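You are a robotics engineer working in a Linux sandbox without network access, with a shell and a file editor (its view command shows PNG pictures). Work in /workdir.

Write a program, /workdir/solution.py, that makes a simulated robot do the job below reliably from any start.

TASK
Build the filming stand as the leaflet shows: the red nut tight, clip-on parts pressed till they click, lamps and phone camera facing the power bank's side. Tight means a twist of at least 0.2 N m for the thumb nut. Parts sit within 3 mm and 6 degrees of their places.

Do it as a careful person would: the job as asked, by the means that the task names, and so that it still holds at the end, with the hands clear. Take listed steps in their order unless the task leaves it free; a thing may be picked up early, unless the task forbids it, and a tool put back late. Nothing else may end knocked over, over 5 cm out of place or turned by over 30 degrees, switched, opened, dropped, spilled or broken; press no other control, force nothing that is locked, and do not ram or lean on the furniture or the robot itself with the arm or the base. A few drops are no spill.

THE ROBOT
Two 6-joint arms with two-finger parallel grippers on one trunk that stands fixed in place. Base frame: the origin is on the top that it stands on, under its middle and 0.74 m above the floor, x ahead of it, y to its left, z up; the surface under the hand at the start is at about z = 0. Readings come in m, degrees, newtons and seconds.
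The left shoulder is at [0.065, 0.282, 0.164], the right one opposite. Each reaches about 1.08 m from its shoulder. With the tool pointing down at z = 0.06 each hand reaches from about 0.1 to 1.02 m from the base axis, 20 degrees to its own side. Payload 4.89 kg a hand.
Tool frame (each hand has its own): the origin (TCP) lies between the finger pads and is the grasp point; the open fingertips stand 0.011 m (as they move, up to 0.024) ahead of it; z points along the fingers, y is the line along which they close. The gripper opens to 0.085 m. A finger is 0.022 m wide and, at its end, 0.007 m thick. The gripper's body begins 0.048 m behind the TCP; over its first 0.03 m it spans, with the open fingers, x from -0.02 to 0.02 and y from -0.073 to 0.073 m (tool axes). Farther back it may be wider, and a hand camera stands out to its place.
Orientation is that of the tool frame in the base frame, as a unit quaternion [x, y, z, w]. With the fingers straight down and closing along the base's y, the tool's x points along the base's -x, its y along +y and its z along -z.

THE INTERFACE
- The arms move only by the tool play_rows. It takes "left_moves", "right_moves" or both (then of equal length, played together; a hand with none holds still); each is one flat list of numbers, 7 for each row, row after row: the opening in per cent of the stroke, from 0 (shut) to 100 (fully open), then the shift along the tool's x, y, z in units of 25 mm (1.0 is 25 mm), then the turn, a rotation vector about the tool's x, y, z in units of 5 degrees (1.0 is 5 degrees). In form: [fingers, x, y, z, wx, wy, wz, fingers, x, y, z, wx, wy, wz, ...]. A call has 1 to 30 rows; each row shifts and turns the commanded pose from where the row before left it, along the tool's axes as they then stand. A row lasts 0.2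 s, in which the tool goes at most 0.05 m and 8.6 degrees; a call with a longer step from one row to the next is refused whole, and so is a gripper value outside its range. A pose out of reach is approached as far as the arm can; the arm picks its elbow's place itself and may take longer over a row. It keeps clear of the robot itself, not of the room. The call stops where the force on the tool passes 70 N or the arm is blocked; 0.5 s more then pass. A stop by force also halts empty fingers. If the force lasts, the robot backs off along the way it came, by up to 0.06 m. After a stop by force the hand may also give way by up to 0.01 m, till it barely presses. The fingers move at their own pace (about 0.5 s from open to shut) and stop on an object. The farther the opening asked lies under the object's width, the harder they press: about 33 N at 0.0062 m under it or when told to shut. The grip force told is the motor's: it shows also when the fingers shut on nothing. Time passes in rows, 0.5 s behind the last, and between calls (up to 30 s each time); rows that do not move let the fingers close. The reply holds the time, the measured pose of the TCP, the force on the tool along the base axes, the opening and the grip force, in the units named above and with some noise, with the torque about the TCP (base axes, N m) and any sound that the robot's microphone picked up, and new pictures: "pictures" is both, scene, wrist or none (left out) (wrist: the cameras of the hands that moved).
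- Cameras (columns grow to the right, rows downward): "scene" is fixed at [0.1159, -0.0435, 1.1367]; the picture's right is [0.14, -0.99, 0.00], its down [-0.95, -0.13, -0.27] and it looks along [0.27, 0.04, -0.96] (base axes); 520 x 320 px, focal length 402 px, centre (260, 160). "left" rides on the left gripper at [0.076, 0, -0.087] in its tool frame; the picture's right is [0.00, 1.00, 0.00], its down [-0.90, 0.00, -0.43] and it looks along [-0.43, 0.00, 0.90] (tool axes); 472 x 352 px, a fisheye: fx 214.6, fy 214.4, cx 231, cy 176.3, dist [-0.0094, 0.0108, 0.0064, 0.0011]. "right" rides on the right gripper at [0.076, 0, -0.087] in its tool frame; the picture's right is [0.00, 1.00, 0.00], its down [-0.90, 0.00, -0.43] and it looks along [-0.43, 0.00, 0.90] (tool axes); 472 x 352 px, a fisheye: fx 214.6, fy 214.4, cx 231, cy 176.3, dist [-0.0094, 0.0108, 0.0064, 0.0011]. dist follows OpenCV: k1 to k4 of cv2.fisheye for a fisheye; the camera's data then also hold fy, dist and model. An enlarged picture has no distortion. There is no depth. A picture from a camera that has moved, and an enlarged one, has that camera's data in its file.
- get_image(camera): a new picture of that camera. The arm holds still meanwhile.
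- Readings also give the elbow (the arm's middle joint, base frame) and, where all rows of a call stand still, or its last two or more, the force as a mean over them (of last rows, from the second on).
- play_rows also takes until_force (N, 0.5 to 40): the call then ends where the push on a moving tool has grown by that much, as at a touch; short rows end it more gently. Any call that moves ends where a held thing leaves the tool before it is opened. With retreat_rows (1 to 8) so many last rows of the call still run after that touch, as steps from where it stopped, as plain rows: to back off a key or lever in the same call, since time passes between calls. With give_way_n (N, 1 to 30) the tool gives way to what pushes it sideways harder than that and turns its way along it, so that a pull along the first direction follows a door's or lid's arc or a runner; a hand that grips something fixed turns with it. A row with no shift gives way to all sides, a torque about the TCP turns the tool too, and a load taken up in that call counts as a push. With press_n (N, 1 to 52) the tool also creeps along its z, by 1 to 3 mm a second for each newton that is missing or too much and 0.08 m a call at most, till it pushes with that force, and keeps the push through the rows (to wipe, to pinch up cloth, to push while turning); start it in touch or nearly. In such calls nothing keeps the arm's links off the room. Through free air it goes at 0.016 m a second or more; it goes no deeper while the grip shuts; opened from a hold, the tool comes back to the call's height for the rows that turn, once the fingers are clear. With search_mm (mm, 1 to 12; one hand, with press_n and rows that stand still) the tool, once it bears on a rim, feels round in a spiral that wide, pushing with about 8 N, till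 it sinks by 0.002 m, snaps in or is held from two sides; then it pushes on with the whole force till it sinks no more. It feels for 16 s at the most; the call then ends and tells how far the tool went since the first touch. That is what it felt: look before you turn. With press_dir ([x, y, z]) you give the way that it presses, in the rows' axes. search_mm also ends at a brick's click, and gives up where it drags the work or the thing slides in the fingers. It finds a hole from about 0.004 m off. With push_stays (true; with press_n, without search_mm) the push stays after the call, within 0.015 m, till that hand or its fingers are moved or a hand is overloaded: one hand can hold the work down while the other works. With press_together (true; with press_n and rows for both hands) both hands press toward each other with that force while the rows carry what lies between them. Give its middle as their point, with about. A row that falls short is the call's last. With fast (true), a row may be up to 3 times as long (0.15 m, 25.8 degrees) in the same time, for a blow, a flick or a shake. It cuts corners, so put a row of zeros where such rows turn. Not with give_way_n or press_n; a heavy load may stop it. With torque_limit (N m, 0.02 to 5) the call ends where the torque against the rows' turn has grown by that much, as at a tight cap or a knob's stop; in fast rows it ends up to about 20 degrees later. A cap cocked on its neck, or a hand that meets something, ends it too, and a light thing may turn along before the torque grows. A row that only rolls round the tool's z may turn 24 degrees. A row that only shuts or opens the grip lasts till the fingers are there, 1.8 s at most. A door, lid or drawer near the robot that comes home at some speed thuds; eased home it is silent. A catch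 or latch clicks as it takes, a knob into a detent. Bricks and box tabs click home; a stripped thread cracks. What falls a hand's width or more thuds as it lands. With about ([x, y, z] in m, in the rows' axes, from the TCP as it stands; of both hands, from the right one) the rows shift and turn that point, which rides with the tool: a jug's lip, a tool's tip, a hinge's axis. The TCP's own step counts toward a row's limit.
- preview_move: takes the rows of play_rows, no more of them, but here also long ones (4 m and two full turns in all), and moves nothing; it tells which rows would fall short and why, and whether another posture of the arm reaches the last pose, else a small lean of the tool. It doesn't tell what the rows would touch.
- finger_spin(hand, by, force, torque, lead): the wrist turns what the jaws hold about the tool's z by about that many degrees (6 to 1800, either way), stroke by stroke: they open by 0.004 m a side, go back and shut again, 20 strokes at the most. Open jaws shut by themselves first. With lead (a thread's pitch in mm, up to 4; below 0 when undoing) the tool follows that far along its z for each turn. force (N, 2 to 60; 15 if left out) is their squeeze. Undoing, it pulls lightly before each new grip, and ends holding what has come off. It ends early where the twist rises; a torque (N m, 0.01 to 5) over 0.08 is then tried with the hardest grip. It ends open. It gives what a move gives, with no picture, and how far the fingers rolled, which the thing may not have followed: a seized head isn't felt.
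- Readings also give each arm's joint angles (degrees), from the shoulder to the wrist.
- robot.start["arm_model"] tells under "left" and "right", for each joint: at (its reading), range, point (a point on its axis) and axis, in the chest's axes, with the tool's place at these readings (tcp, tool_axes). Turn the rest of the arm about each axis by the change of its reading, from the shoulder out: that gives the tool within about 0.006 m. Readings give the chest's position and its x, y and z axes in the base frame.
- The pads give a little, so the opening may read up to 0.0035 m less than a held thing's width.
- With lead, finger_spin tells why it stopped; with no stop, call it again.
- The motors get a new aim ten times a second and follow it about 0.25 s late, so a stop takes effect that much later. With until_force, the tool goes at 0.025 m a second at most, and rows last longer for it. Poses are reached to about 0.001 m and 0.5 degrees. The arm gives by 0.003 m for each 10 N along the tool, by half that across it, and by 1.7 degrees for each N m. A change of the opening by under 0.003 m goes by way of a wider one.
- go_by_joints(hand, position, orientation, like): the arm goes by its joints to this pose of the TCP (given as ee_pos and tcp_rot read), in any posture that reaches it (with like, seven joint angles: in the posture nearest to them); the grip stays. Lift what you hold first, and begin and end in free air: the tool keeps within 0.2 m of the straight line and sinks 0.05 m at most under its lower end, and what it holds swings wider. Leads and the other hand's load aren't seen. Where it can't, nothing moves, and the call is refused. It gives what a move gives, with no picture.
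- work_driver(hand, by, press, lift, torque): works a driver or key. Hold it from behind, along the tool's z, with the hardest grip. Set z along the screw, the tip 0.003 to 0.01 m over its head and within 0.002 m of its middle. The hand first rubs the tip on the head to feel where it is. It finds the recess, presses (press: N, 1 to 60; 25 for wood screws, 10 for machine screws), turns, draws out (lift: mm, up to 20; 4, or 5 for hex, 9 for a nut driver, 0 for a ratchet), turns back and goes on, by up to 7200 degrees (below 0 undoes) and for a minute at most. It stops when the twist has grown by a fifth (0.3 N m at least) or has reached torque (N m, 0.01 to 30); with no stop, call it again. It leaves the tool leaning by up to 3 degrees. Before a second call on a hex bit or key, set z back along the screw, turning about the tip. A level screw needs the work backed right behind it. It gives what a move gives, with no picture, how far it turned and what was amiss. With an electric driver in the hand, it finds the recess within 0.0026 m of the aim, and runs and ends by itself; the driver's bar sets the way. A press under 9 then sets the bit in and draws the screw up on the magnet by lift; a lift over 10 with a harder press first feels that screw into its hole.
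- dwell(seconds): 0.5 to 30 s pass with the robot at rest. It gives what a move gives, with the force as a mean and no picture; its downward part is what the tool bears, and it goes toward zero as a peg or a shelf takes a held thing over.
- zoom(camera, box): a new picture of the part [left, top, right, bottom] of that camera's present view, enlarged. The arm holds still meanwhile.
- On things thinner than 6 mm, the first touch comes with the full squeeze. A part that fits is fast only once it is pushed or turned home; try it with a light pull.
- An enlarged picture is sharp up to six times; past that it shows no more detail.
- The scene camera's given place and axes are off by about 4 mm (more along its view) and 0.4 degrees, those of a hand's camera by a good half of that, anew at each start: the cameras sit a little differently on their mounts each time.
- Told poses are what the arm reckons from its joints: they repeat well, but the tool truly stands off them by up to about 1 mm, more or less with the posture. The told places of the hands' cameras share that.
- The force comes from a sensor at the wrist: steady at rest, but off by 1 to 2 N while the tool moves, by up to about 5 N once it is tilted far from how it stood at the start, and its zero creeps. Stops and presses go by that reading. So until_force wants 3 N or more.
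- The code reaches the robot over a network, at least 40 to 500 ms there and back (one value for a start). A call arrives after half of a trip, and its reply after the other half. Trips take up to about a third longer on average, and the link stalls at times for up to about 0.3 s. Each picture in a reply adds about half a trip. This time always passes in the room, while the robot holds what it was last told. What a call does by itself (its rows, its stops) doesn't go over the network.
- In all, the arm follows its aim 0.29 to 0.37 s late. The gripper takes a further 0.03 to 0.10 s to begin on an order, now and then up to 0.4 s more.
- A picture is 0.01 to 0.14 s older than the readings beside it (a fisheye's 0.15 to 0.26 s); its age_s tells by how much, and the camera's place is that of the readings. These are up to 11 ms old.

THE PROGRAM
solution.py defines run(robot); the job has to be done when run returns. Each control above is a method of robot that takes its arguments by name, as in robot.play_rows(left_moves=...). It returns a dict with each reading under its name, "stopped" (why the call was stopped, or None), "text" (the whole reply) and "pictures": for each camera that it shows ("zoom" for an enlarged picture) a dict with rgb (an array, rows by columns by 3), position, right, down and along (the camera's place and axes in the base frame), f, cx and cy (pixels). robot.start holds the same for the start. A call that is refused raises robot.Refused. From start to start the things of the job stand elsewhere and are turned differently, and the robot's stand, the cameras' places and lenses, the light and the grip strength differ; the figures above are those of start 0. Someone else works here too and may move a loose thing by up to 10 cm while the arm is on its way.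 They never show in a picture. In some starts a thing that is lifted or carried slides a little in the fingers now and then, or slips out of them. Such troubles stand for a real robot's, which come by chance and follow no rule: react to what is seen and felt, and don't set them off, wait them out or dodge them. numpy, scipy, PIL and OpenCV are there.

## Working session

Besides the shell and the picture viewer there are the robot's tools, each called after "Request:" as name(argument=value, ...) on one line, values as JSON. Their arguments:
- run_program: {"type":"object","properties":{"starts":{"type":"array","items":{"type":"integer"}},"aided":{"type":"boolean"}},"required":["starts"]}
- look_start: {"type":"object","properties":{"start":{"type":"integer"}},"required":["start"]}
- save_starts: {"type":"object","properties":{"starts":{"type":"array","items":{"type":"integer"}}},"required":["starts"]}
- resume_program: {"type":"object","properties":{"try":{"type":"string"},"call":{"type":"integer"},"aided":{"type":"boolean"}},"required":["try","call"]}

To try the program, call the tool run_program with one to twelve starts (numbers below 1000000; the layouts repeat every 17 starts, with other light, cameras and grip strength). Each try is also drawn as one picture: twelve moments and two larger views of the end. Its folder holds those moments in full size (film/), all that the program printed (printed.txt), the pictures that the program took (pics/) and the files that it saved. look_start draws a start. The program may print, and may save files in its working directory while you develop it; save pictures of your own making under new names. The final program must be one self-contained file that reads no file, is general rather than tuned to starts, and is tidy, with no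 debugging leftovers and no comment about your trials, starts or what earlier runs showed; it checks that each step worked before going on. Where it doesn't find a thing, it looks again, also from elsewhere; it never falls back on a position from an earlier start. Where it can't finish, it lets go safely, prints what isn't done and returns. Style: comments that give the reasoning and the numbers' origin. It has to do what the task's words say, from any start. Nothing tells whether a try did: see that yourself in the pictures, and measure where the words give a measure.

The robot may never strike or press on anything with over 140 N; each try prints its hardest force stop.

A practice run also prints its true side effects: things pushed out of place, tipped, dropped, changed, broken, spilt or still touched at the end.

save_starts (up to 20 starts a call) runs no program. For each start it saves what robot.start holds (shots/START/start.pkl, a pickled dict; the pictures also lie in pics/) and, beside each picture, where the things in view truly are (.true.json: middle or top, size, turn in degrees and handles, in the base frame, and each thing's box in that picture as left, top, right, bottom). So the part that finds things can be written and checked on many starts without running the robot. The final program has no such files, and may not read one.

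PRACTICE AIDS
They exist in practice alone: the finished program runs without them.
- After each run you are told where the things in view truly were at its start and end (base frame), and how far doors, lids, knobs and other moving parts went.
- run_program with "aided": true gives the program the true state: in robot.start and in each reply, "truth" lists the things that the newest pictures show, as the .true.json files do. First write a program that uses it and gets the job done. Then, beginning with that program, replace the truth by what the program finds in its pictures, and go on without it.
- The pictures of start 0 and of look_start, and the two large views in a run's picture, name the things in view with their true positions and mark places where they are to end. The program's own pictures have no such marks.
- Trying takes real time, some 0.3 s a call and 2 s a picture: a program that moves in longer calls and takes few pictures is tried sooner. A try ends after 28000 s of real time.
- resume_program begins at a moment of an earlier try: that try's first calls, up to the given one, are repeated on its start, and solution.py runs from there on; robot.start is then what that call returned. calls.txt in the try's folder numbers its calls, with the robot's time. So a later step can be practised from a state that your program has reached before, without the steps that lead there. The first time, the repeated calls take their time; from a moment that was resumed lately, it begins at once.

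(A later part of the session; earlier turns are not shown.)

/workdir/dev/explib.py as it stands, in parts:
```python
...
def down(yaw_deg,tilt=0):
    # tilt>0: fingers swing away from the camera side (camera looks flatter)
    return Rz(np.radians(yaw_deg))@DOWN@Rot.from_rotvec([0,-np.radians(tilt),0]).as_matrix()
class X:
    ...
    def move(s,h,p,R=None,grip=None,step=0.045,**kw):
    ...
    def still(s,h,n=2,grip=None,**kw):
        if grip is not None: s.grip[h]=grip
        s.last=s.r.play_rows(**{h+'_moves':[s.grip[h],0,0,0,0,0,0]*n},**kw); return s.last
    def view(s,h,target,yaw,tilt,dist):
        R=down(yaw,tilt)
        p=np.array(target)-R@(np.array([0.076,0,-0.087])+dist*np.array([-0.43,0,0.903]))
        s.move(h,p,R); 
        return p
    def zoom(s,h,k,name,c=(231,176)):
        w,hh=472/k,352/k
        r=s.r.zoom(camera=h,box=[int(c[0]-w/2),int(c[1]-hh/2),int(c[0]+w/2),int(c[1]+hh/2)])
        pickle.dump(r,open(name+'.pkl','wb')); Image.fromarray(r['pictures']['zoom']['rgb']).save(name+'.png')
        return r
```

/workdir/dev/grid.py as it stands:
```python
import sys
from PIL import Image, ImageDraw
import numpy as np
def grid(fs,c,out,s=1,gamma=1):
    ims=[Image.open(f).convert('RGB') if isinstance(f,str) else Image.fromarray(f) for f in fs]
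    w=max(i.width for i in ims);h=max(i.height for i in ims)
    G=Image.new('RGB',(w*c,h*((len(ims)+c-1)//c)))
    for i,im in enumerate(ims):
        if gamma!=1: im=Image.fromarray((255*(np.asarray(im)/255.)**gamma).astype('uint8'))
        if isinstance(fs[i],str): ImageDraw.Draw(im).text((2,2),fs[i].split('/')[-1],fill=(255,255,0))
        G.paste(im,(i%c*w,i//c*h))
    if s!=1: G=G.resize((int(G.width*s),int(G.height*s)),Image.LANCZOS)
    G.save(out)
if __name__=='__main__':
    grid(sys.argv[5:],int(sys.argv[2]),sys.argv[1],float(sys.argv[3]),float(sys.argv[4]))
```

Request:
run_program(starts=[0])

```text
start 0: the program ran to its end; ended at 14 s after 15 calls; force stops 0; side effects: none; picture: runs/003_start0/film.png
truly, at the start (base frame, m): cast foot middle [0.326, 0.092, 0.02], turned -178.0 degrees; power bank middle [0.317, 0.432, 0.011], turned -46.0 degrees; cross bar middle [0.481, -0.046, 0.022], turned -95.0 degrees; purple phone middle [0.472, 0.379, 0.043], turned -93.0 degrees; blue filter middle [0.414, 0.425, 0.044], turned -93.0 degrees; orange filter middle [0.41, 0.343, 0.044], turned -93.0 degrees; square column middle [0.295, 0.258, 0.064], turned 81.0 degrees; thumb nut middle [0.235, -0.036, 0.006], turned 50.0 degrees; phone cradle middle [0.12, 0.237, 0.016], turned 71.0 degrees; video lamp middle [0.218, -0.382, 0.033], turned 37.0 degrees; video lamp middle [0.367, -0.06, 0.033], turned 48.0 degrees; microphone middle [0.355, -0.203, 0.038], turned 62.0 degrees; foam windshield middle [0.186, -0.279, 0.02], turned -81.0 degrees; leaflet middle [0.686, 0.161, 0.133], turned -92.0 degrees; slotted block middle [0.441, 0.345, 0.014], turned -93.0 degrees; bar rest middle [0.481, -0.046, 0.006], turned -95.0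 degrees
truly, at the end (base frame, m): cast foot middle [0.326, 0.092, 0.02], turned -178.0 degrees; power bank middle [0.317, 0.432, 0.011], turned -46.0 degrees; cross bar middle [0.481, -0.046, 0.022], turned -95.0 degrees; purple phone middle [0.472, 0.379, 0.043], turned -93.0 degrees; blue filter middle [0.414, 0.425, 0.044], turned -93.0 degrees; orange filter middle [0.41, 0.343, 0.044], turned -93.0 degrees; square column middle [0.295, 0.258, 0.064], turned 81.0 degrees; thumb nut middle [0.235, -0.036, 0.006], turned 50.0 degrees; phone cradle middle [0.12, 0.237, 0.016], turned 71.0 degrees; video lamp middle [0.218, -0.382, 0.033], turned 37.0 degrees; video lamp middle [0.367, -0.06, 0.033], turned 48.0 degrees; microphone middle [0.355, -0.203, 0.038], turned 62.0 degrees; foam windshield middle [0.186, -0.279, 0.02], turned -81.0 degrees; leaflet middle [0.686, 0.161, 0.133], turned -92.0 degrees; slotted block middle [0.441, 0.345, 0.014], turned -93.0 degrees; bar rest middle [0.481, -0.046, 0.006], turned -95.0 degrees
t: 5.7
left_ee_pos: [0.5462, 0.1601, 0.3166]
left_tcp_rot: [-0.001, 0.986, 0.002, 0.168]
left_wrist_force: [-0.9, 0.0, 0.4]
left_torque: [-0.02, -0.15, 0.02]
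left_opening: 0.0851
left_grip_force: 0.0
left_joint angles: [16.6, -2.1, 0.0, 103.3, 119.7, 95.7, 15.8]
left_elbow: [0.0431, 0.4179, 0.5891]
right_ee_pos: [0.4499, -0.3995, 0.3497]
right_tcp_rot: [0.001, 1.0, 0.0, 0.0]
right_wrist_force: [0.1, -0.3, -0.4]
right_torque: [0.03, 0.04, 0.0]
right_opening: 0.0851
right_grip_force: 0.0
right_joint angles: [-17.1, -17.0, 0.0, 103.9, 86.9, 90.0, -17.0]
right_elbow: [-0.0569, -0.3772, 0.5699]
left joints allow a turn about the tool's z of: [190.0, -160.0]
chest position: [-0.0001, -0.0001, 0.164]
chest axes: [[1.0, 0.0, 0.0], [0.0, 1.0, 0.0], [0.0, 0.0, 1.0]]
1.90 times; it has an f, cx and cy of its own {'position': array([0.4462, 0.1606, 0.3727]), 'right': array([-0.0021,  1.    ,  0.0041]), 'down': array([ 0.707 , -0.0015,  0.7072]), 'along': array([ 0.7072,  0.0044, -0.707 ]), 'f': 407.0, 'cx': 237.1, 'cy': 236.5, 'age_s': 0.199} dict_keys(['stopped', 'text', '1.90 times; it has an f, cx and cy of its own', 'pictures'])
{'position': array([0.4462, 0.1607, 0.3727]), 'right': array([-0.0022,  1.    ,  0.004 ]), 'down': array([ 0.7069, -0.0014,  0.7073]), 'along': array([ 0.7073,  0.0044, -0.7069]), 'f': 1111.3, 'cx': 560.5, 'cy': 503.9, 'age_s': 0.206}
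taken dict_keys(['stopped', 'text', 'taken', 'pictures'])
```

```bash
cd /workdir/runs/003_start0; python3 -c "
import sys; sys.path.insert(0,'/workdir/dev')
from grid import grid
import numpy as np
from PIL import Image
ims=[np.asarray(Image.open(f'lf_{i}.png'))[::-1,::-1].copy() for i in ['all',0,1,4,5,6,7,8,9]]
grid(ims,3,'/tmp/a.png',1,0.8)
"
```

```text
(no output)
```

View /tmp/a.png

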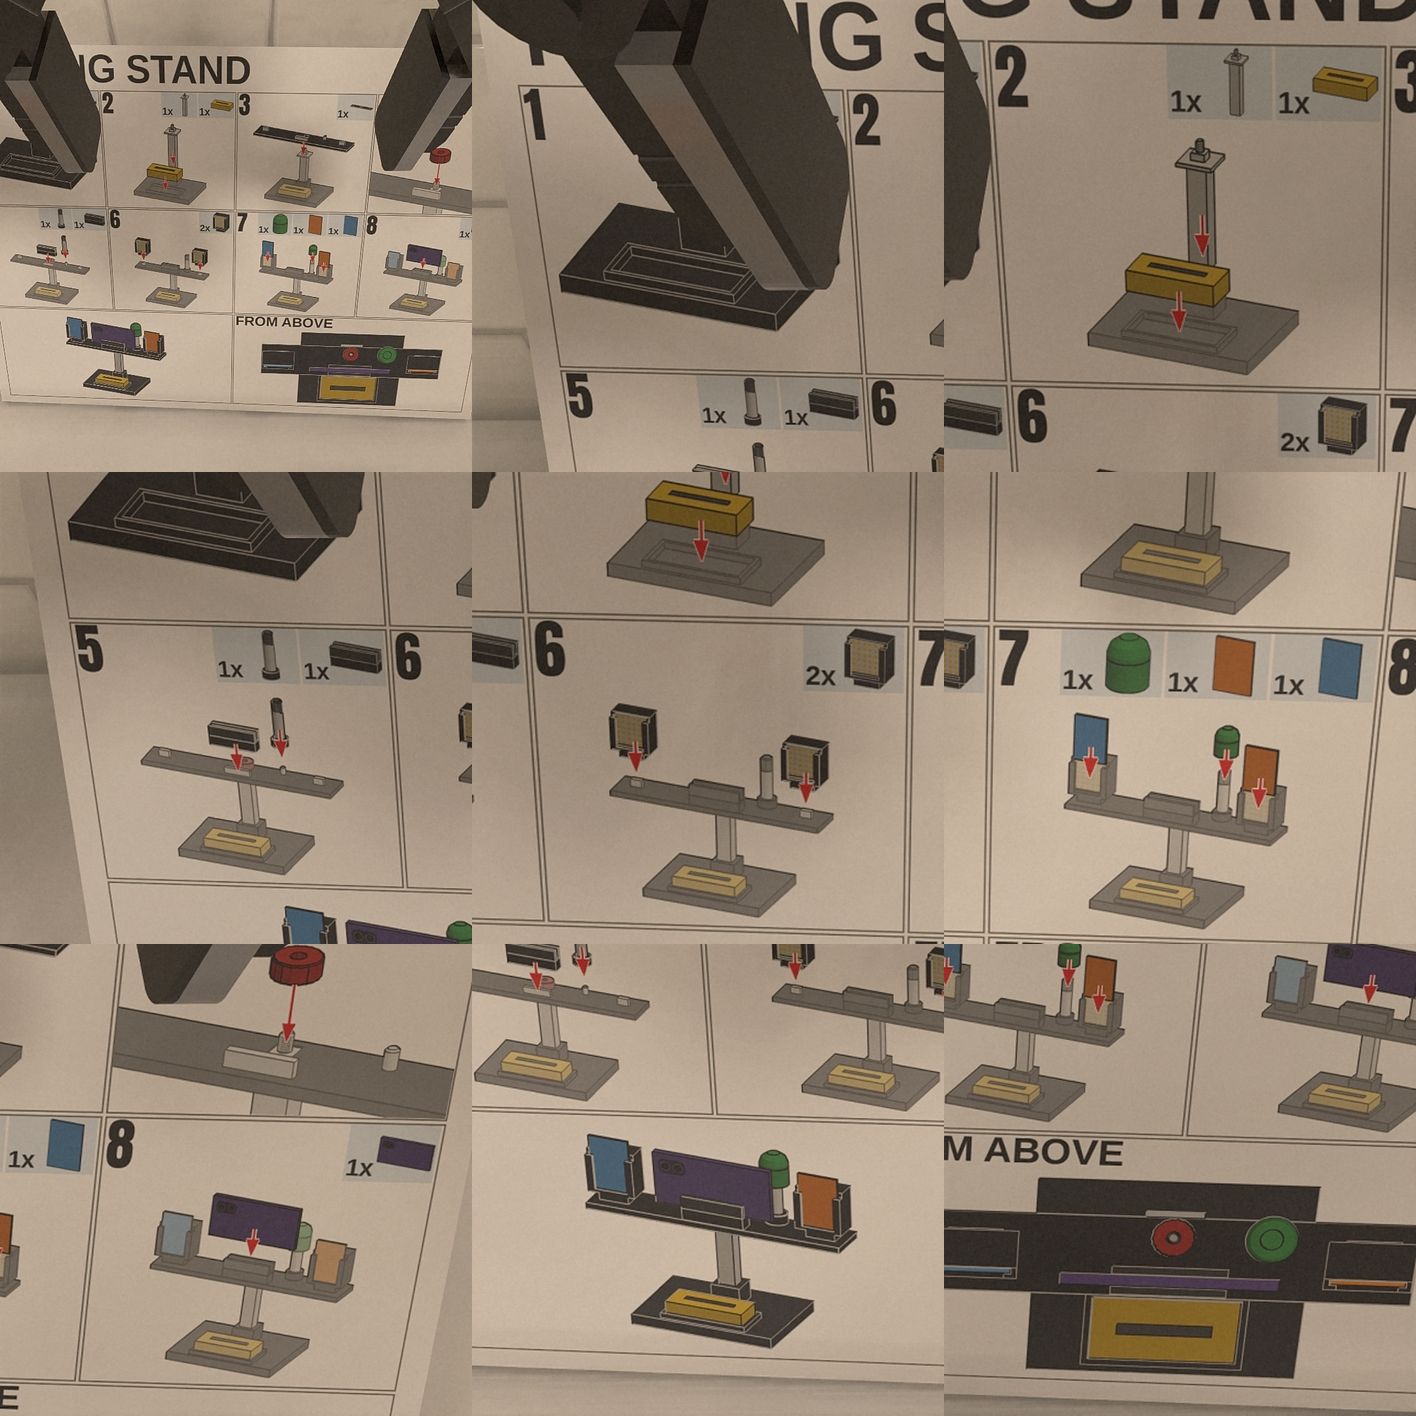

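```bash
cd /workdir; cat dev/explib.py > solution.py; cat >> solution.py <<'EOF'
def run(robot):
    x=X(robot)
    x.move('left',[0.45,0.55,0.35],down(0))
    h='right'
    x.move(h,[0.42,-0.15,0.33],down(0))
    def shots(h,name,t,views):
        for i,(yaw,tilt,dist,k) in enumerate(views):
            p=x.view(h,t,yaw,tilt,dist); x.move(h,p,down(yaw,tilt))
            if x.last['stopped']: print(name,i,x.last['text'])
            x.zoom(h,k,f'{name}_{i}')
    shots(h,'foot',[0.326,0.092,0.02],[(0,-25,0.3,3.2),(45,10,0.33,3.5),(110,20,0.33,3.5),(180-15,0,0.3,3.2)])
    x.move(h,[0.35,-0.05,0.25],down(90))
    shots(h,'lamp',[0.367,-0.06,0.033],[(138,35,0.27,6),(100,10,0.25,6),(48,35,0.27,6),(0,-25,0.28,6),(-42,30,0.27,6)])
    shots(h,'mic',[0.355,-0.203,0.038],[(20,35,0.27,6),(20,-20,0.28,6)])
    shots(h,'nut',[0.235,-0.036,0.006],[(40,-25,0.2,6),(60,25,0.25,6)])
    shots(h,'barm',[0.481,-0.06,0.02],[(0,-25,0.25,5),(0,20,0.27,5),(70,10,0.27,5)])
    shots(h,'barr',[0.47,-0.16,0.02],[(0,-25,0.25,5),(0,20,0.27,5),(70,10,0.27,5)])
    shots(h,'barl',[0.49,0.07,0.02],[(0,-25,0.25,5)])
    shots(h,'bar',[0.481,-0.046,0.02],[(0,-10,0.36,2.3)])
    x.move(h,[0.45,-0.55,0.35],down(0))
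    h='left'
    x.move(h,[0.42,0.3,0.35],down(0))
    shots(h,'block',[0.441,0.345,0.03],[(0,-20,0.34,2.7),(-60,10,0.36,2.7)])
    shots(h,'col',[0.295,0.258,0.1],[(-60,-20,0.25,6),(-90,30,0.27,6),(-90,30,0.3,3)])
    shots(h,'bank',[0.317,0.432,0.011],[(-60,-10,0.3,5)])
EOF
```

```text
(no output)
```

Request:
run_program(starts=[0], aided=true)

```text
start 0: the program ran to its end; ended at 134 s after 86 calls; force stops 0; side effects: none; picture: runs/004_start0/film.png
truly, at the start (base frame, m): cast foot middle [0.326, 0.092, 0.02], turned -178.0 degrees; power bank middle [0.317, 0.432, 0.011], turned -46.0 degrees; cross bar middle [0.481, -0.046, 0.022], turned -95.0 degrees; purple phone middle [0.472, 0.379, 0.043], turned -93.0 degrees; blue filter middle [0.414, 0.425, 0.044], turned -93.0 degrees; orange filter middle [0.41, 0.343, 0.044], turned -93.0 degrees; square column middle [0.295, 0.258, 0.064], turned 81.0 degrees; thumb nut middle [0.235, -0.036, 0.006], turned 50.0 degrees; phone cradle middle [0.12, 0.237, 0.016], turned 71.0 degrees; video lamp middle [0.218, -0.382, 0.033], turned 37.0 degrees; video lamp middle [0.367, -0.06, 0.033], turned 48.0 degrees; microphone middle [0.355, -0.203, 0.038], turned 62.0 degrees; foam windshield middle [0.186, -0.279, 0.02], turned -81.0 degrees; leaflet middle [0.686, 0.161, 0.133], turned -92.0 degrees; slotted block middle [0.441, 0.345, 0.014], turned -93.0 degrees; bar rest middle [0.481, -0.046, 0.006], turned -95.0 degrees
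truly, at the end (base frame, m): cast foot middle [0.326, 0.092, 0.02], turned -178.0 degrees; power bank middle [0.317, 0.432, 0.011], turned -46.0 degrees; cross bar middle [0.481, -0.046, 0.022], turned -95.0 degrees; purple phone middle [0.472, 0.379, 0.043], turned -93.0 degrees; blue filter middle [0.414, 0.425, 0.044], turned -93.0 degrees; orange filter middle [0.41, 0.343, 0.044], turned -93.0 degrees; square column middle [0.295, 0.258, 0.064], turned 81.0 degrees; thumb nut middle [0.235, -0.036, 0.006], turned 50.0 degrees; phone cradle middle [0.12, 0.237, 0.016], turned 71.0 degrees; video lamp middle [0.218, -0.382, 0.033], turned 37.0 degrees; video lamp middle [0.367, -0.06, 0.033], turned 48.0 degrees; microphone middle [0.355, -0.203, 0.038], turned 62.0 degrees; foam windshield middle [0.186, -0.279, 0.02], turned -81.0 degrees; slotted block middle [0.441, 0.345, 0.014], turned -93.0 degrees
```

```bash
cd /workdir/runs/004_start0; python3 ../../dev/grid.py /tmp/a.png 3 1 0.55 foot_[0-3].png lamp_[0-4].png; python3 ../../dev/grid.py /tmp/b.png 4 0.85 0.6 mic_?.png nut_?.png barm_?.png barr_?.png col_[01].png
```

```text
(no output)
```

View /tmp/a.png

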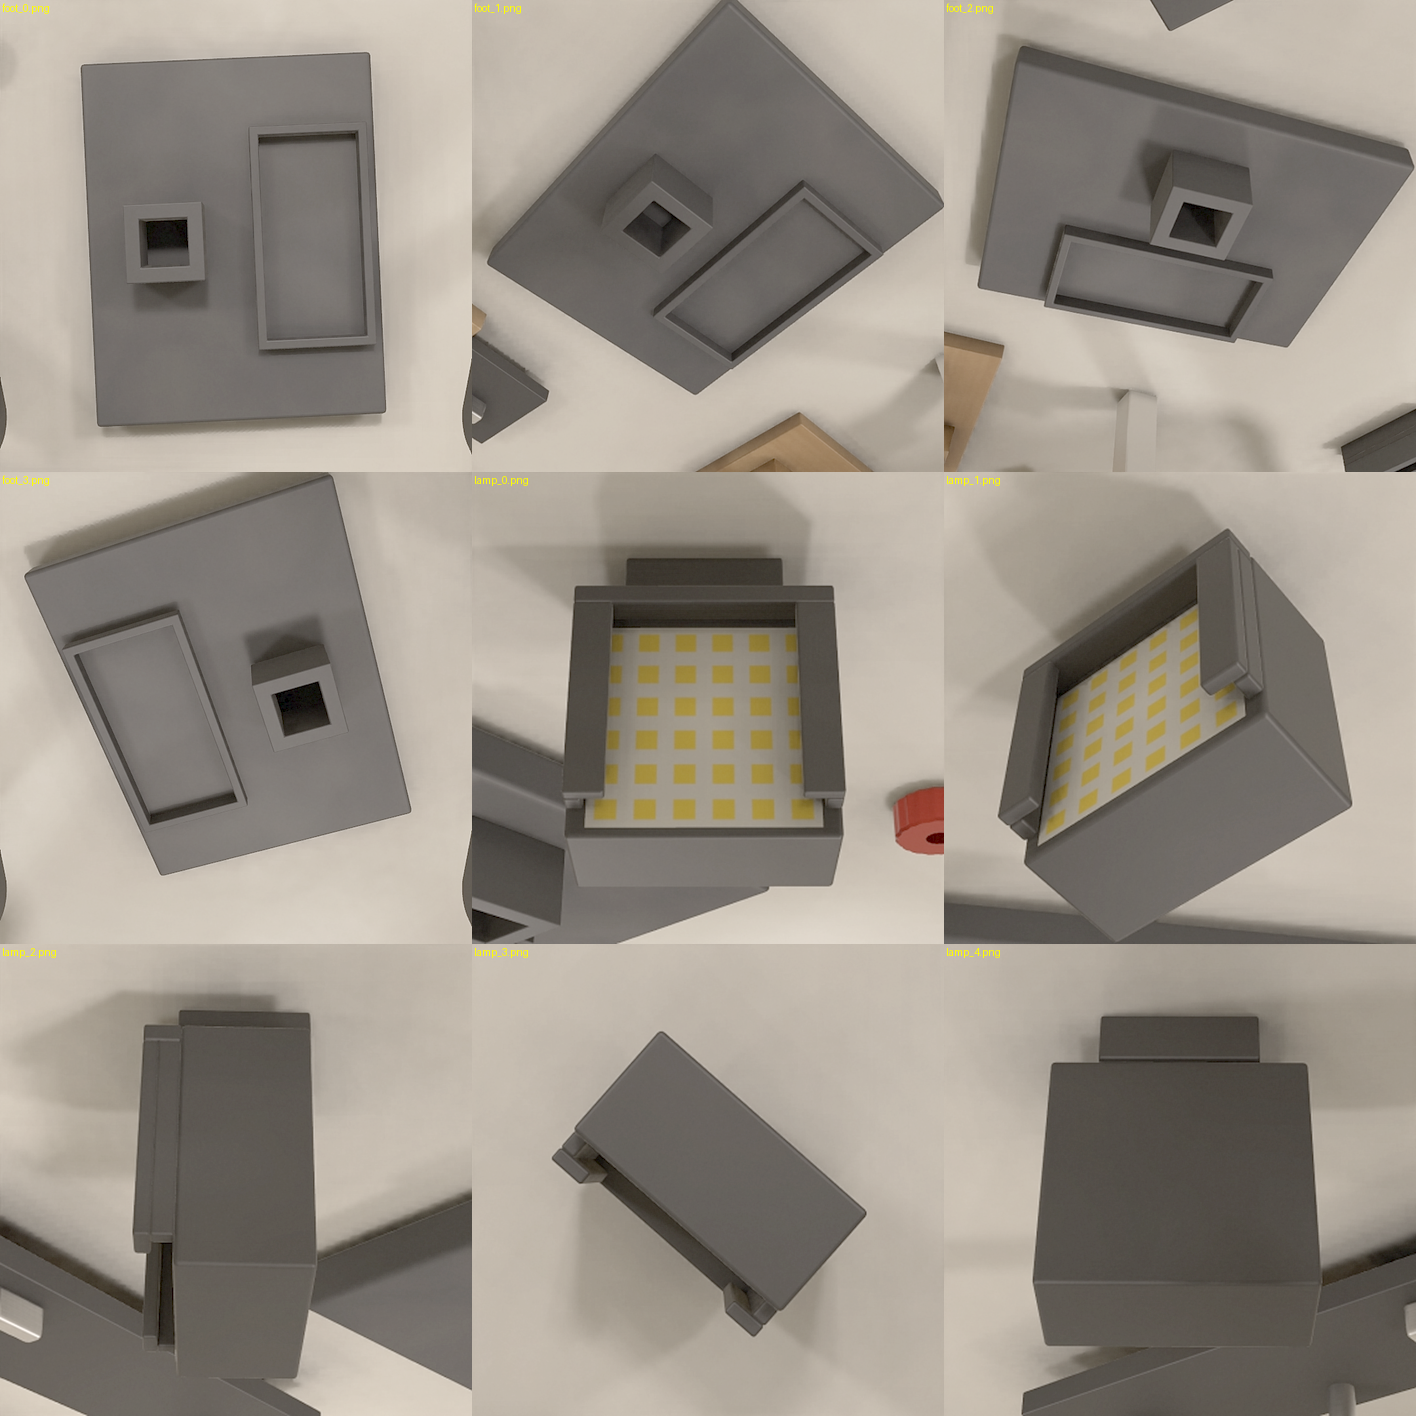

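View /tmp/b.png

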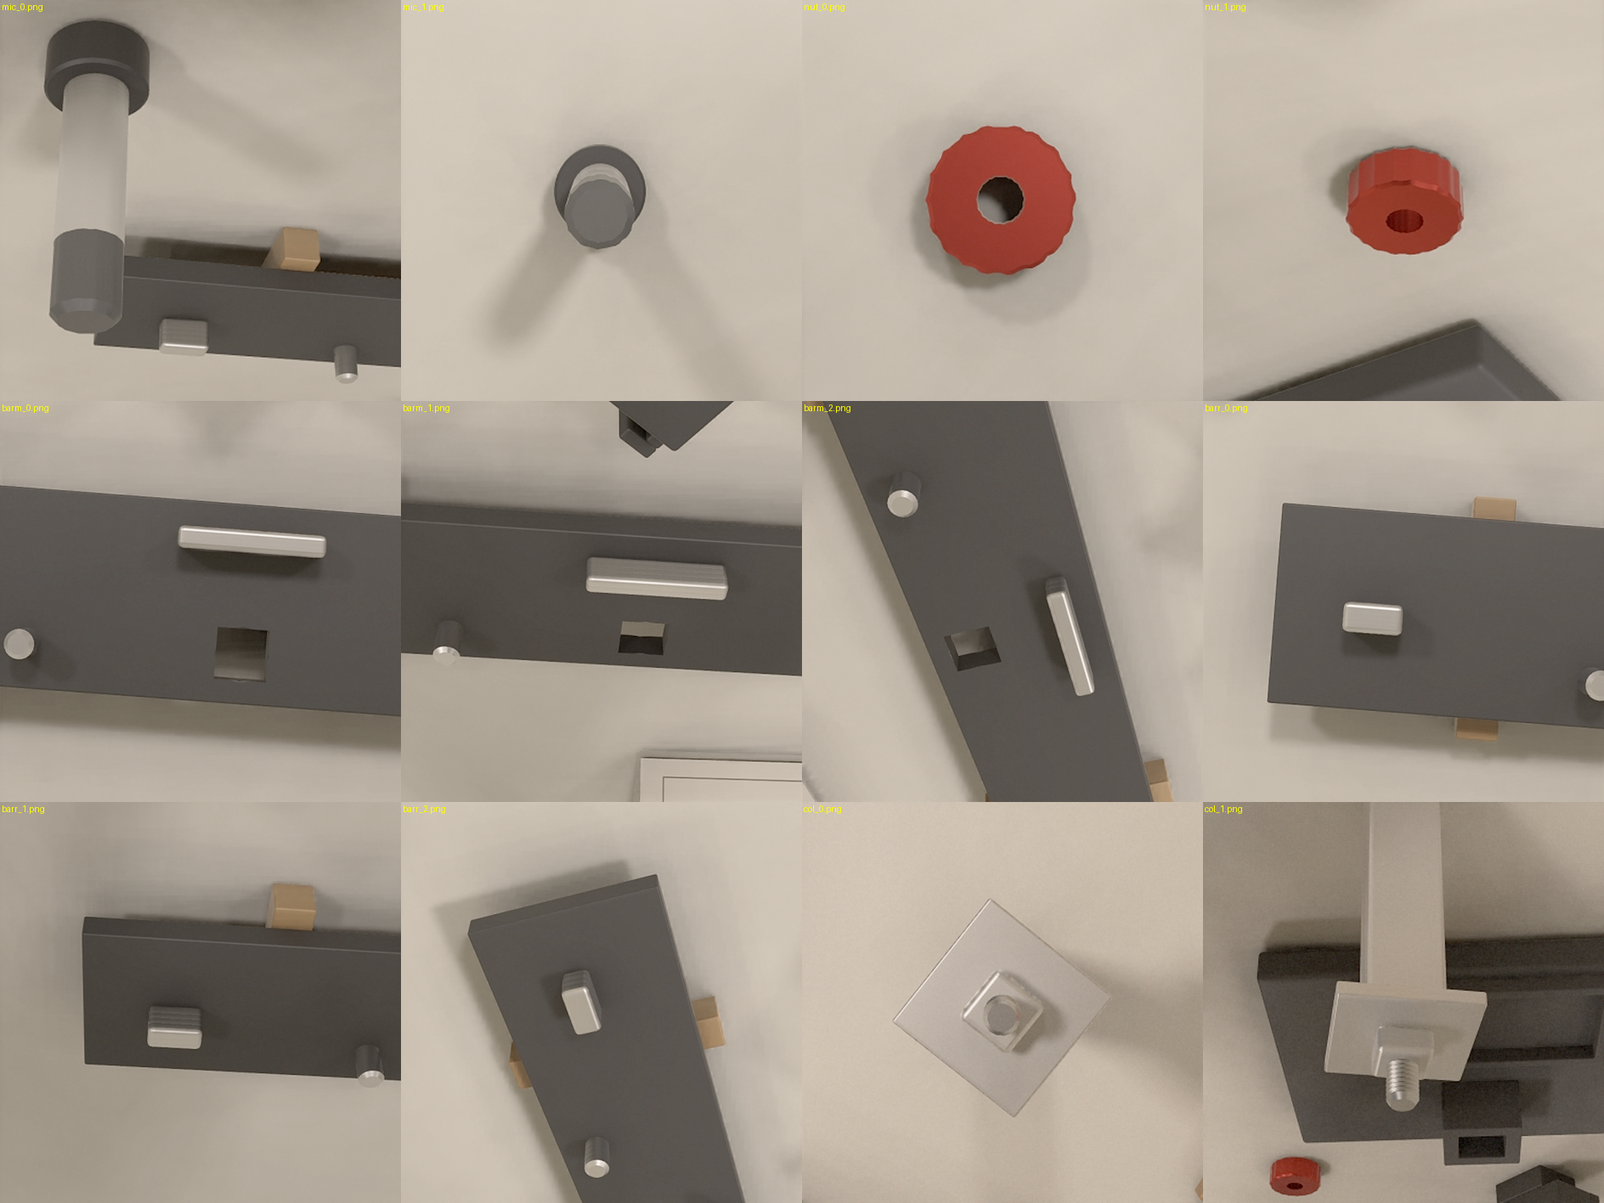

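```bash
cd /workdir; cat > dev/rect.py <<'EOF'
# rectify a plane of a part frame out of a picture, with a mm grid
import numpy as np, cv2, pickle, sys
def Rz(a):
    c,s=np.cos(a),np.sin(a); return np.array([[c,-s,0],[s,c,0],[0,0,1.]])
def load(f):
    r=pickle.load(open(f,'rb')); return r['pictures']['zoom']
def proj(p,P):
    d=(P-p['position'])@np.array([p['right'],p['down'],p['along']]).T
    return np.stack([d[...,0]/d[...,2]*p['f']+p['cx'],d[...,1]/d[...,2]*p['f']+p['cy']],-1)
def back(p,uv,org,R,axis,val):
    d=np.array([(uv[0]-p['cx'])/p['f'],(uv[1]-p['cy'])/p['f'],1])@np.array([p['right'],p['down'],p['along']])
    o=R.T@(p['position']-org); d=R.T@d
    return np.round((o+d*(val/1000-o[axis])/d[axis])*1000,1)
def tri(obs,org,R):
    A=np.zeros((3,3));b=np.zeros(3)
    for p,uv in obs:
        d=np.array([(uv[0]-p['cx'])/p['f'],(uv[1]-p['cy'])/p['f'],1])@np.array([p['right'],p['down'],p['along']]); d/=np.linalg.norm(d)
        M=np.eye(3)-np.outer(d,d); A+=M; b+=M@p['position']
    return np.round(R.T@(np.linalg.solve(A,b)-org)*1000,1)
EOF
cd runs/004_start0; python3 -c "
import sys; sys.path.insert(0,'/workdir/dev')
from rect import *
L=lambda n:load(n+'.pkl')
o=np.array([.326,.092,0]);R=Rz(np.radians(-178))
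f0,f1,f2,f3=[L(f'foot_{i}') for i in range(4)]
print('foot corner',tri([(f0,(369,53)),(f1,(943-472,205))],o,R),tri([(f0,(385,411)),(f1,(696-472,393)),(f2,(979-944,287))],o,R))
for uv in [(124,206),(201,203),(204,280),(128,283),(139,220),(187,218),(189,266),(141,268)]: print(back(f0,uv,o,R,2,40))
print('pocket',tri([(f0,(249,127)),(f1,(804-472,184))],o,R))
for uv in [(249,127),(375,344),(258,135),(367,339)]: print(back(f0,uv,o,R,2,19))
o=np.array([.367,-.06,0]);R=Rz(np.radians(48))
l=[L(f'lamp_{i}') for i in range(5)]
print('lamp back')
for uv in [(1101,1018),(1258,1018),(1100,1058),(1051,1064),(1307,1064),(1034,1281),(1321,1283)]: print(back(l[4],(uv[0]-944,uv[1]-944),o,R,1,17))
print('lamp side')
for uv in [(145,1026),(180,1026),(310,1027),(134,1236),(152,1236),(176,1262),(316,1264),(144,1039),(157,1039)]: print(back(l[2],(uv[0],uv[1]-944),o,R,0,-27))
print('lamp front')
for uv in [(576,587),(833,587),(612,602),(795,602),(565,794),(603,794),(805,794),(845,794)]: print(back(l[0],(uv[0]-0,uv[1]-472),o,R,1,-17))
for uv in [(585,828),(823,828),(566,836),(628,559),(781,559)]: print(back(l[0],(uv[0]-0,uv[1]-472),o,R,1,-10))
o=np.array([.481,-.046,0]);R=Rz(np.radians(-95))
b=L('barm_0');c=L('barr_0')
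print('bar')
for uv in [(217,628),(269,630),(266,683),(214,679),(200,500),(200,700)]: print(back(b,(uv[0]/.85,uv[1]/.85-472),o,R,2,20))
for uv in [(179,526),(326,536),(325,558),(178,548),(4,644),(34,644)]: print(back(b,(uv[0]/.85,uv[1]/.85-472),o,R,2,32))
for uv in [(1344,602),(1403,605),(1402,636),(1342,632)]: print(back(c,(uv[0]/.85-3*472,uv[1]/.85-472),o,R,2,32))
for uv in [(1283,504),(1268,702)]: print(back(c,(uv[0]/.85-3*472,uv[1]/.85-472),o,R,2,20))
"; python3 ../../dev/grid.py /tmp/a.png 4 0.85 0.7 block_?.png col_2.png bank_0.png
```

```text
foot corner [ 84.3 -66.7  15.4] [-85.1 -68.2  16.2]
[15.4 47.3 40. ]
[15.5 14.  40. ]
[-18.   13.9  40. ]
[-18.   46.9  40. ]
[ 9.1 41.1 40. ]
[ 9.2 20.3 40. ]
[-11.6  20.2  40. ]
[-11.7  41.   40. ]
pocket [50.6 -8.6 21.8]
[51.1 -8.8 19. ]
[-52.4 -63.8  19. ]
[ 47.2 -12.8  19. ]
[-49.9 -60.1  19. ]
lamp back
[-17.9  17.   -0.7]
[16.3 17.  -0.9]
[-17.6  17.   10.7]
[-28.   17.   12.4]
[26.3 17.  12.1]
[-27.7  17.   65.6]
[26.2 17.  65.7]
lamp side
[-27.  -18.   12.9]
[-27.  -10.9  12.7]
[-27.   15.5  12.1]
[-27.  -17.9  61.1]
[-27.  -14.6  61.1]
[-27.  -10.1  66.3]
[-27.   15.4  66.1]
[-27.  -18.1  16.2]
[-27.  -15.4  16.1]
lamp front
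[-70.9 -17.   12.6]
[-125.2  -17.    12.3]
[-77.9 -17.   16.4]
[-116.3  -17.    16.2]
[-62.5 -17.   61. ]
[-69.8 -17.   61. ]
[-108.6  -17.    60.8]
[-116.4  -17.    60.8]
[-67.5 -10.   65. ]
[-114.1  -10.    64.8]
[-63.6 -10.   66.7]
[-85.6 -10.    0.1]
[-1.195e+02 -1.000e+01 -1.000e-01]
bar
[ 7.7  7.6 20. ]
[-7.1  7.  20. ]
[-7.5 22.  20. ]
[ 7.3 22.1 20. ]
[ 15.5 -28.   20. ]
[10.7 28.4 20. ]
[ 20.5 -19.3  32. ]
[-19.2 -19.9  32. ]
[-19.5 -14.   32. ]
[ 20.2 -13.4  32. ]
[64.7 16.3 32. ]
[56.7 15.6 32. ]
[130.4  -0.6  32. ]
[114.5  -1.2  32. ]
[114.1   7.2  32. ]
[130.3   7.5  32. ]
[150.8 -26.5  20. ]
[150.2  29.6  20. ]
```

View /tmp/a.png

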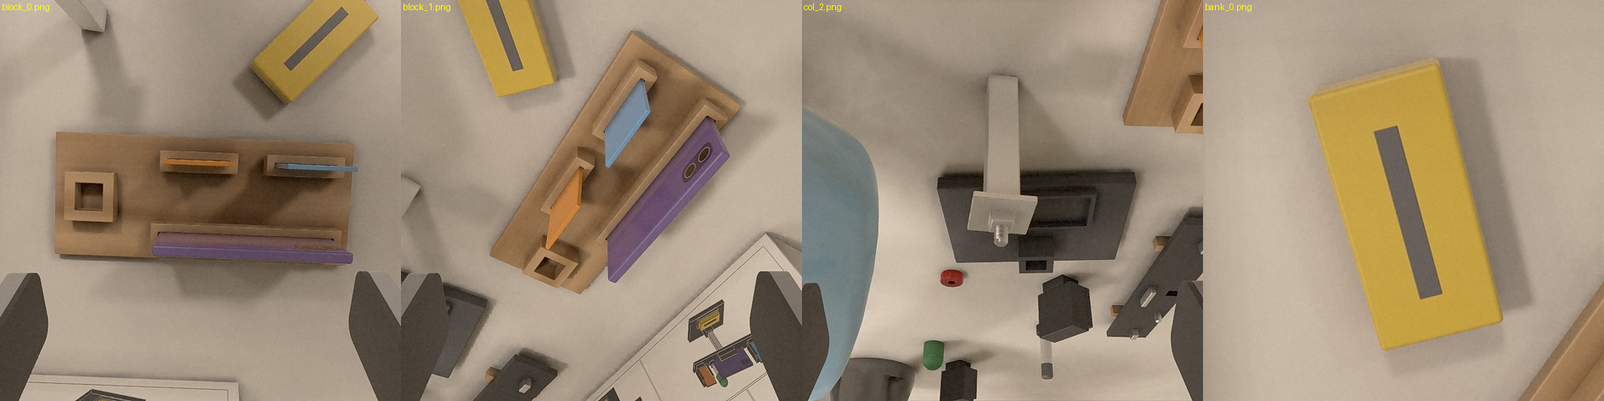

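```bash
cd /workdir
cat > dev/p1_geom.py <<'EOF'
import itertools

import cv2
import numpy as np
from scipy.spatial.transform import Rotation

MM = 0.001
DEG = np.pi / 180
HANDS = ("left", "right")


class Trouble(Exception):
    """A step did not work out; the text says what was seen or felt."""


# ----------------------------------------------------------------------------
# Poses: 4 x 4 matrices
# ----------------------------------------------------------------------------

def pose(at=(0, 0, 0), turn=(0, 0, 0)):
    """The pose with this origin and this rotation vector."""
    T = np.eye(4)
    T[:3, :3] = cv2.Rodrigues(np.array(turn, float))[0]
    T[:3, 3] = at
    return T


def flat(x, y, z=0.0, yaw=0.0):
    return pose((x, y, z), (0, 0, yaw))


def inv(T):
    out = np.eye(4)
    out[:3, :3] = T[:3, :3].T
    out[:3, 3] = -T[:3, :3].T @ T[:3, 3]
    return out


def apply(T, points):
    return np.asarray(points, float) @ T[:3, :3].T + T[:3, 3]


def moved(T, by):
    """T shifted along the base axes."""
    return pose(by) @ T


def raised(T, by):
    return moved(T, (0, 0, by))


def turn_of(T):
    return Rotation.from_matrix(T[:3, :3]).as_rotvec()


def yaw_of(T):
    return np.arctan2(T[1, 0], T[0, 0])


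def lean_of(T):
    """The angle between a pose's z and the vertical."""
    return np.arccos(np.clip(T[2, 2], -1, 1))


def apart(A, B):
    """Distance and angle between two poses."""
    return np.linalg.norm(A[:3, 3] - B[:3, 3]), np.linalg.norm(turn_of(inv(A) @ B))


def between(A, B, s):
    T = A @ pose(turn=s * turn_of(inv(A) @ B))
    T[:3, 3] = (1 - s) * A[:3, 3] + s * B[:3, 3]
    return T


def unit(v):
    return v / np.maximum(np.linalg.norm(v, axis=-1, keepdims=True), 1e-12)


def tool_down(at, yaw=0.0, tilt=0.0):
    """A tool pose with the fingers down. At yaw 0 the camera is on the -x side;
    a tilt swings the fingers away from the camera, about the closing line."""
    return pose(at, (0, 0, yaw)) @ pose(turn=(0, np.pi - tilt, 0))


EOF
cat > dev/p4_kin.py <<'EOF'
# ----------------------------------------------------------------------------
# The arm's kinematics and its outline
# ----------------------------------------------------------------------------

class Linkage:
    """Closed-form kinematics of one arm, elbow up, with the lengths that the
    robot's arm model gives. The left arm is the right one's mirror image."""

    def __init__(self, start, hand):
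        model = start["arm_model"][hand]
        point = np.array(model["point"])
        across = np.array(model["axis"][1])
        self.mirror = np.array([1.0, -1.0 if hand == "left" else 1.0, 1.0])
        self.base = point[0] + start["chest position"]

        def in_plane(v):
            return np.linalg.norm(v - (v @ across) * across)

        self.upper = in_plane(point[3] - point[1])
        self.fore = in_plane(point[4] - point[3])
        self.offset = abs((point[5] - point[0]) @ across)
        self.wrist = abs((point[6] - point[5]) @ model["axis"][5])
        self.tool = abs((np.array(model["tcp"]) - point[5]) @ model["axis"][6])
        self.limits = np.delete(np.array(model["range"]), 2, axis=0) * DEG

    def joints(self, T):
        """The six joint angles for a tool pose, or None where it is out of reach."""
        x, z = T[:3, 0] * self.mirror, T[:3, 2] * self.mirror
        w = (T[:3, 3] - self.base) * self.mirror - self.tool * z
        radius = np.hypot(w[0], w[1])
        # Within 2 cm of the dead cylinder round the base the first joint races.
        if radius < self.offset + 0.02:
            return None
        swing = np.arctan2(w[1], w[0]) - np.arcsin(self.offset / radius)
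        out = np.array([np.cos(swing), np.sin(swing), 0])
        side = np.array([-out[1], out[0], 0])
        z_out, z_side = z @ out, z @ side
        pitch = np.arctan2(-z_out, -z[2])
        link = np.cos(pitch) * out - np.array([0, 0, np.sin(pitch)])
        r, h = w @ out - self.wrist * np.cos(pitch), w[2] + self.wrist * np.sin(pitch)
        bend = (r * r + h * h - self.upper ** 2 - self.fore ** 2) / (2 * self.upper * self.fore)
        if abs(bend) > 0.98 or abs(z_side) > 0.95:
            return None
        elbow = np.arccos(bend)
        lift = np.arctan2(r, h) - np.arctan2(self.fore * np.sin(elbow), self.upper + self.fore * bend)
        roll = np.arctan2(-np.cross(link, x) @ z, -link @ x)
        q = np.array([swing, lift, elbow, lift + elbow - pitch, np.arccos(z_side), roll])
        inside = (q > self.limits[:, 0] + 3 * DEG) & (q < self.limits[:, 1] - 3 * DEG)
        return q if inside.all() else None

    def forward(self, q):
        """The tool pose and the links as capsules (end, end, radius). The radii
        are those of the arm's housings as the scene camera shows them."""
        up = np.array([0, 0, 1.0])
        out = np.array([np.cos(q[0]), np.sin(q[0]), 0])
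        side = np.array([-out[1], out[0], 0])
        elbow = self.upper * (np.sin(q[1]) * out + np.cos(q[1]) * up)
        wrist = elbow + self.fore * (np.sin(q[1] + q[2]) * out + np.cos(q[1] + q[2]) * up)
        pitch = q[1] + q[2] - q[3]
        link = np.cos(pitch) * out - np.sin(pitch) * up
        z = np.cos(q[4]) * side - np.sin(q[4]) * (np.sin(pitch) * out + np.cos(pitch) * up)
        x = -np.cos(q[5]) * link - np.sin(q[5]) * np.cross(z, link)
        knuckle = wrist + self.offset * side
        centre = knuckle + self.wrist * link
        ends = np.array([
            (-0.15 * up, 0.02 * up), (0.04 * side, 0.158 * side),
            (0.138 * side, elbow + 0.138 * side), (elbow + 0.02 * side, elbow + 0.15 * side),
            (elbow + 0.007 * side, wrist + 0.007 * side), (wrist - 0.013 * side, knuckle),
            (knuckle - 0.015 * link, centre), (centre - 0.02 * z, centre + 0.1 * z)])
        radii = np.array([0.064, 0.062, 0.052, 0.06, 0.042, 0.043, 0.043, 0.043])
        T = np.eye(4)
        x, z = x * self.mirror, z * self.mirror
        T[:3, :3] = np.array([x, np.cross(z, x), z]).T
        T[:3, 3] = (centre + self.tool * z * self.mirror) * self.mirror + self.base
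        return T, ends * self.mirror + self.base, radii


EOF
cat dev/p1_geom.py dev/p4_kin.py > /tmp/t.py; cat >> /tmp/t.py <<'EOF'
import pickle
for i in (0,7):
  s=pickle.load(open(f'/workdir/shots/{i}/start.pkl','rb'))
  for h in HANDS:
    L=Linkage(s,h); print(L.upper,L.fore,L.offset,L.wrist,L.tool,L.base)
    T=pose(s[h+'_ee_pos'],Rotation.from_quat(s[h+'_tcp_rot']).as_rotvec())
    q=L.joints(T); print(np.round(q/DEG,1),s[h+'_joint angles'],apart(L.forward(q)[0],T))
L=Linkage(s,'left')
T=pose([0.5462, 0.1601, 0.3166],Rotation.from_quat([-0.001, 0.986, 0.002, 0.168]).as_rotvec());q=L.joints(T)
print(np.round(q/DEG,1),[16.6, -2.1, 0.0, 103.3, 119.7, 95.7, 15.8],apart(L.forward(q)[0],T),apart(T,tool_down([0.5462, 0.1601, 0.3166],0,20*DEG)))
EOF
python3 /tmp/t.py
```

```text
0.4249918719177252 0.39199479220592637 0.13403329999999997 0.10000889999999998 0.24204905999999998 [0.0599 0.4199 0.164 ]
[ -1.9   9.1  95.  104.1  90.   -1.9] [-1.9, 9.1, 0.0, 95.0, 104.1, 90.0, -1.9] (np.float64(2.7755575615628914e-17), np.float64(1.1509159393559777e-16))
0.4250244227205964 0.39195275200891005 0.13397486 0.09994502000000005 0.24206635999999998 [ 0.0599 -0.4201  0.164 ]
[ 5.8  3.4 89.8 93.1 90.   5.9] [5.8, 3.3, 0.0, 89.8, 93.1, 90.0, 5.8] (np.float64(6.206335383118183e-17), np.float64(1.2440369867851415e-16))
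0.4249928732838525 0.3919893562422514 0.13397067 0.10006892999999993 0.24200836 [0.0599 0.42   0.1639]
[ 12.1   4.   99.6 103.5  89.9  12.1] [12.1, 3.9, 0.0, 99.6, 103.6, 89.9, 12.1] (np.float64(1.2412670766236366e-16), np.float64(1.2034175116971667e-16))
0.4250063343154661 0.3920236368254649 0.13401522 0.10002646000000005 0.24201625000000002 [ 0.0599 -0.42    0.1639]
[-18.3  10.1  89.9 100.1  90.  -18.2] [-18.2, 10.1, 0.0, 89.8, 100.1, 90.0, -18.1] (np.float64(0.0), np.float64(1.440112668061354e-16))
[ 16.6  -2.1 103.2 119.6  95.7  15.8] [16.6, -2.1, 0.0, 103.3, 119.7, 95.7, 15.8] (np.float64(1.1443916996305594e-16), np.float64(1.909212478714402e-16)) (np.float64(0.0), np.float64(0.012372583837101426))
```

```bash
cd /workdir; cat dev/explib.py > solution.py; cat >> solution.py <<'EOF'
def run(robot):
    x=X(robot)
    tr=robot.start['truth']
    def T(n,near=None):
        c=[t for t in tr if n in t['name']]
        if near: c.sort(key=lambda t:np.hypot(t['centre'][0]-near[0],t['centre'][1]-near[1]))
        return c[0]
    def shots(h,name,t,views):
        for i,(yaw,tilt,dist,k) in enumerate(views):
            p=x.view(h,t,yaw,tilt,dist); x.move(h,p,down(yaw,tilt))
            if x.last['stopped']: print(name,i,x.last['text'])
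            x.zoom(h,k,f'{name}_{i}')
    x.move('left',[0.45,0.5,0.4],down(0))
    h='right'
    x.move(h,[0.42,-0.15,0.33],down(0))
    c=T('cradle')
    shots(h,'cradle',c['centre'],[(12,-25,0.25,6),(12,25,0.25,6),(60,10,0.25,6),(102,30,0.25,6)])
    x.move(h,[0.3,0.0,0.35],down(150))
    shots(h,'post',[0.02,0,0.15],[(160,20,0.45,1.6),(100,10,0.5,1.6)])
    x.move(h,[0.35,-0.1,0.35],down(60))
    x.move(h,[0.42,-0.15,0.33],down(0))
    w=T('wind')
    shots(h,'wind',w['centre'],[(-40,-25,0.25,6),(-70,30,0.25,6)])
    x.move(h,[0.42,-0.15,0.33],down(0))
    x.move('left',[0.4,0.3,0.4],down(-90))
    x.view('left',[0.38,-0.06,0.3],-90,65,0.28)
    x.move(h,[0.38,-0.06,0.25],down(90)); x.zoom('left',2,'grip_a')
    x.move(h,[0.38,-0.06,0.25],down(-90)); x.zoom('left',2,'grip_b')
    x.still(h,3,grip=30);x.zoom('left',2,'grip_c'); x.zoom(h,2,'own_c',(231,230)); print(x.last['text'])
    x.move(h,[0.38,-0.06,0.25],down(0)); x.zoom('left',2,'grip_d')
    x.still(h,3,grip=100)
    for n,t,yaw,z in [('cradle',c,c['yaw']+180,0.037),('lamp',T('lamp',(0.43,-0.36)),-35+90,0.066),('mic',T('micro'),0,0.07),('wind',w,0,0.035)]:
        p=np.array([*t['centre'][:2],z])
        x.move(h,[*p[:2],0.25],down(yaw)); x.move(h,p+[0,0,0.05],down(yaw),grip=85); x.move(h,p,down(yaw))
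        x.still(h,1,grip=0); x.still(h,2); print(n,x.last['right_opening'],x.last['right_grip_force'],x.last['right_wrist_force'])
        x.move(h,[*p[:2],0.25],down(yaw)); x.still(h,3); print(x.last['right_wrist_force'])
        x.zoom(h,2.5,'held_'+n,(231,215))
        x.move(h,[0.38,-0.1,0.3],down(90)); x.move(h,[0.38,-0.1,0.3],down(90,90)); x.zoom('left',6,'under_'+n)
        x.move(h,[0.38,-0.1,0.3],down(90,60)); x.zoom('left',6,'under2_'+n,(231,160))
        x.move(h,[0.38,-0.1,0.3],down(90)); x.move(h,[*p[:2],0.25],down(yaw)); x.move(h,p+[0,0,0.01],down(yaw)); x.move(h,p-[0,0,0.003],down(yaw),until_force=4,step=0.003)
        print(x.last['text'])
        x.still(h,1,grip=85); x.move(h,[*p[:2],0.25],down(yaw))
EOF
```

```text
(no output)
```

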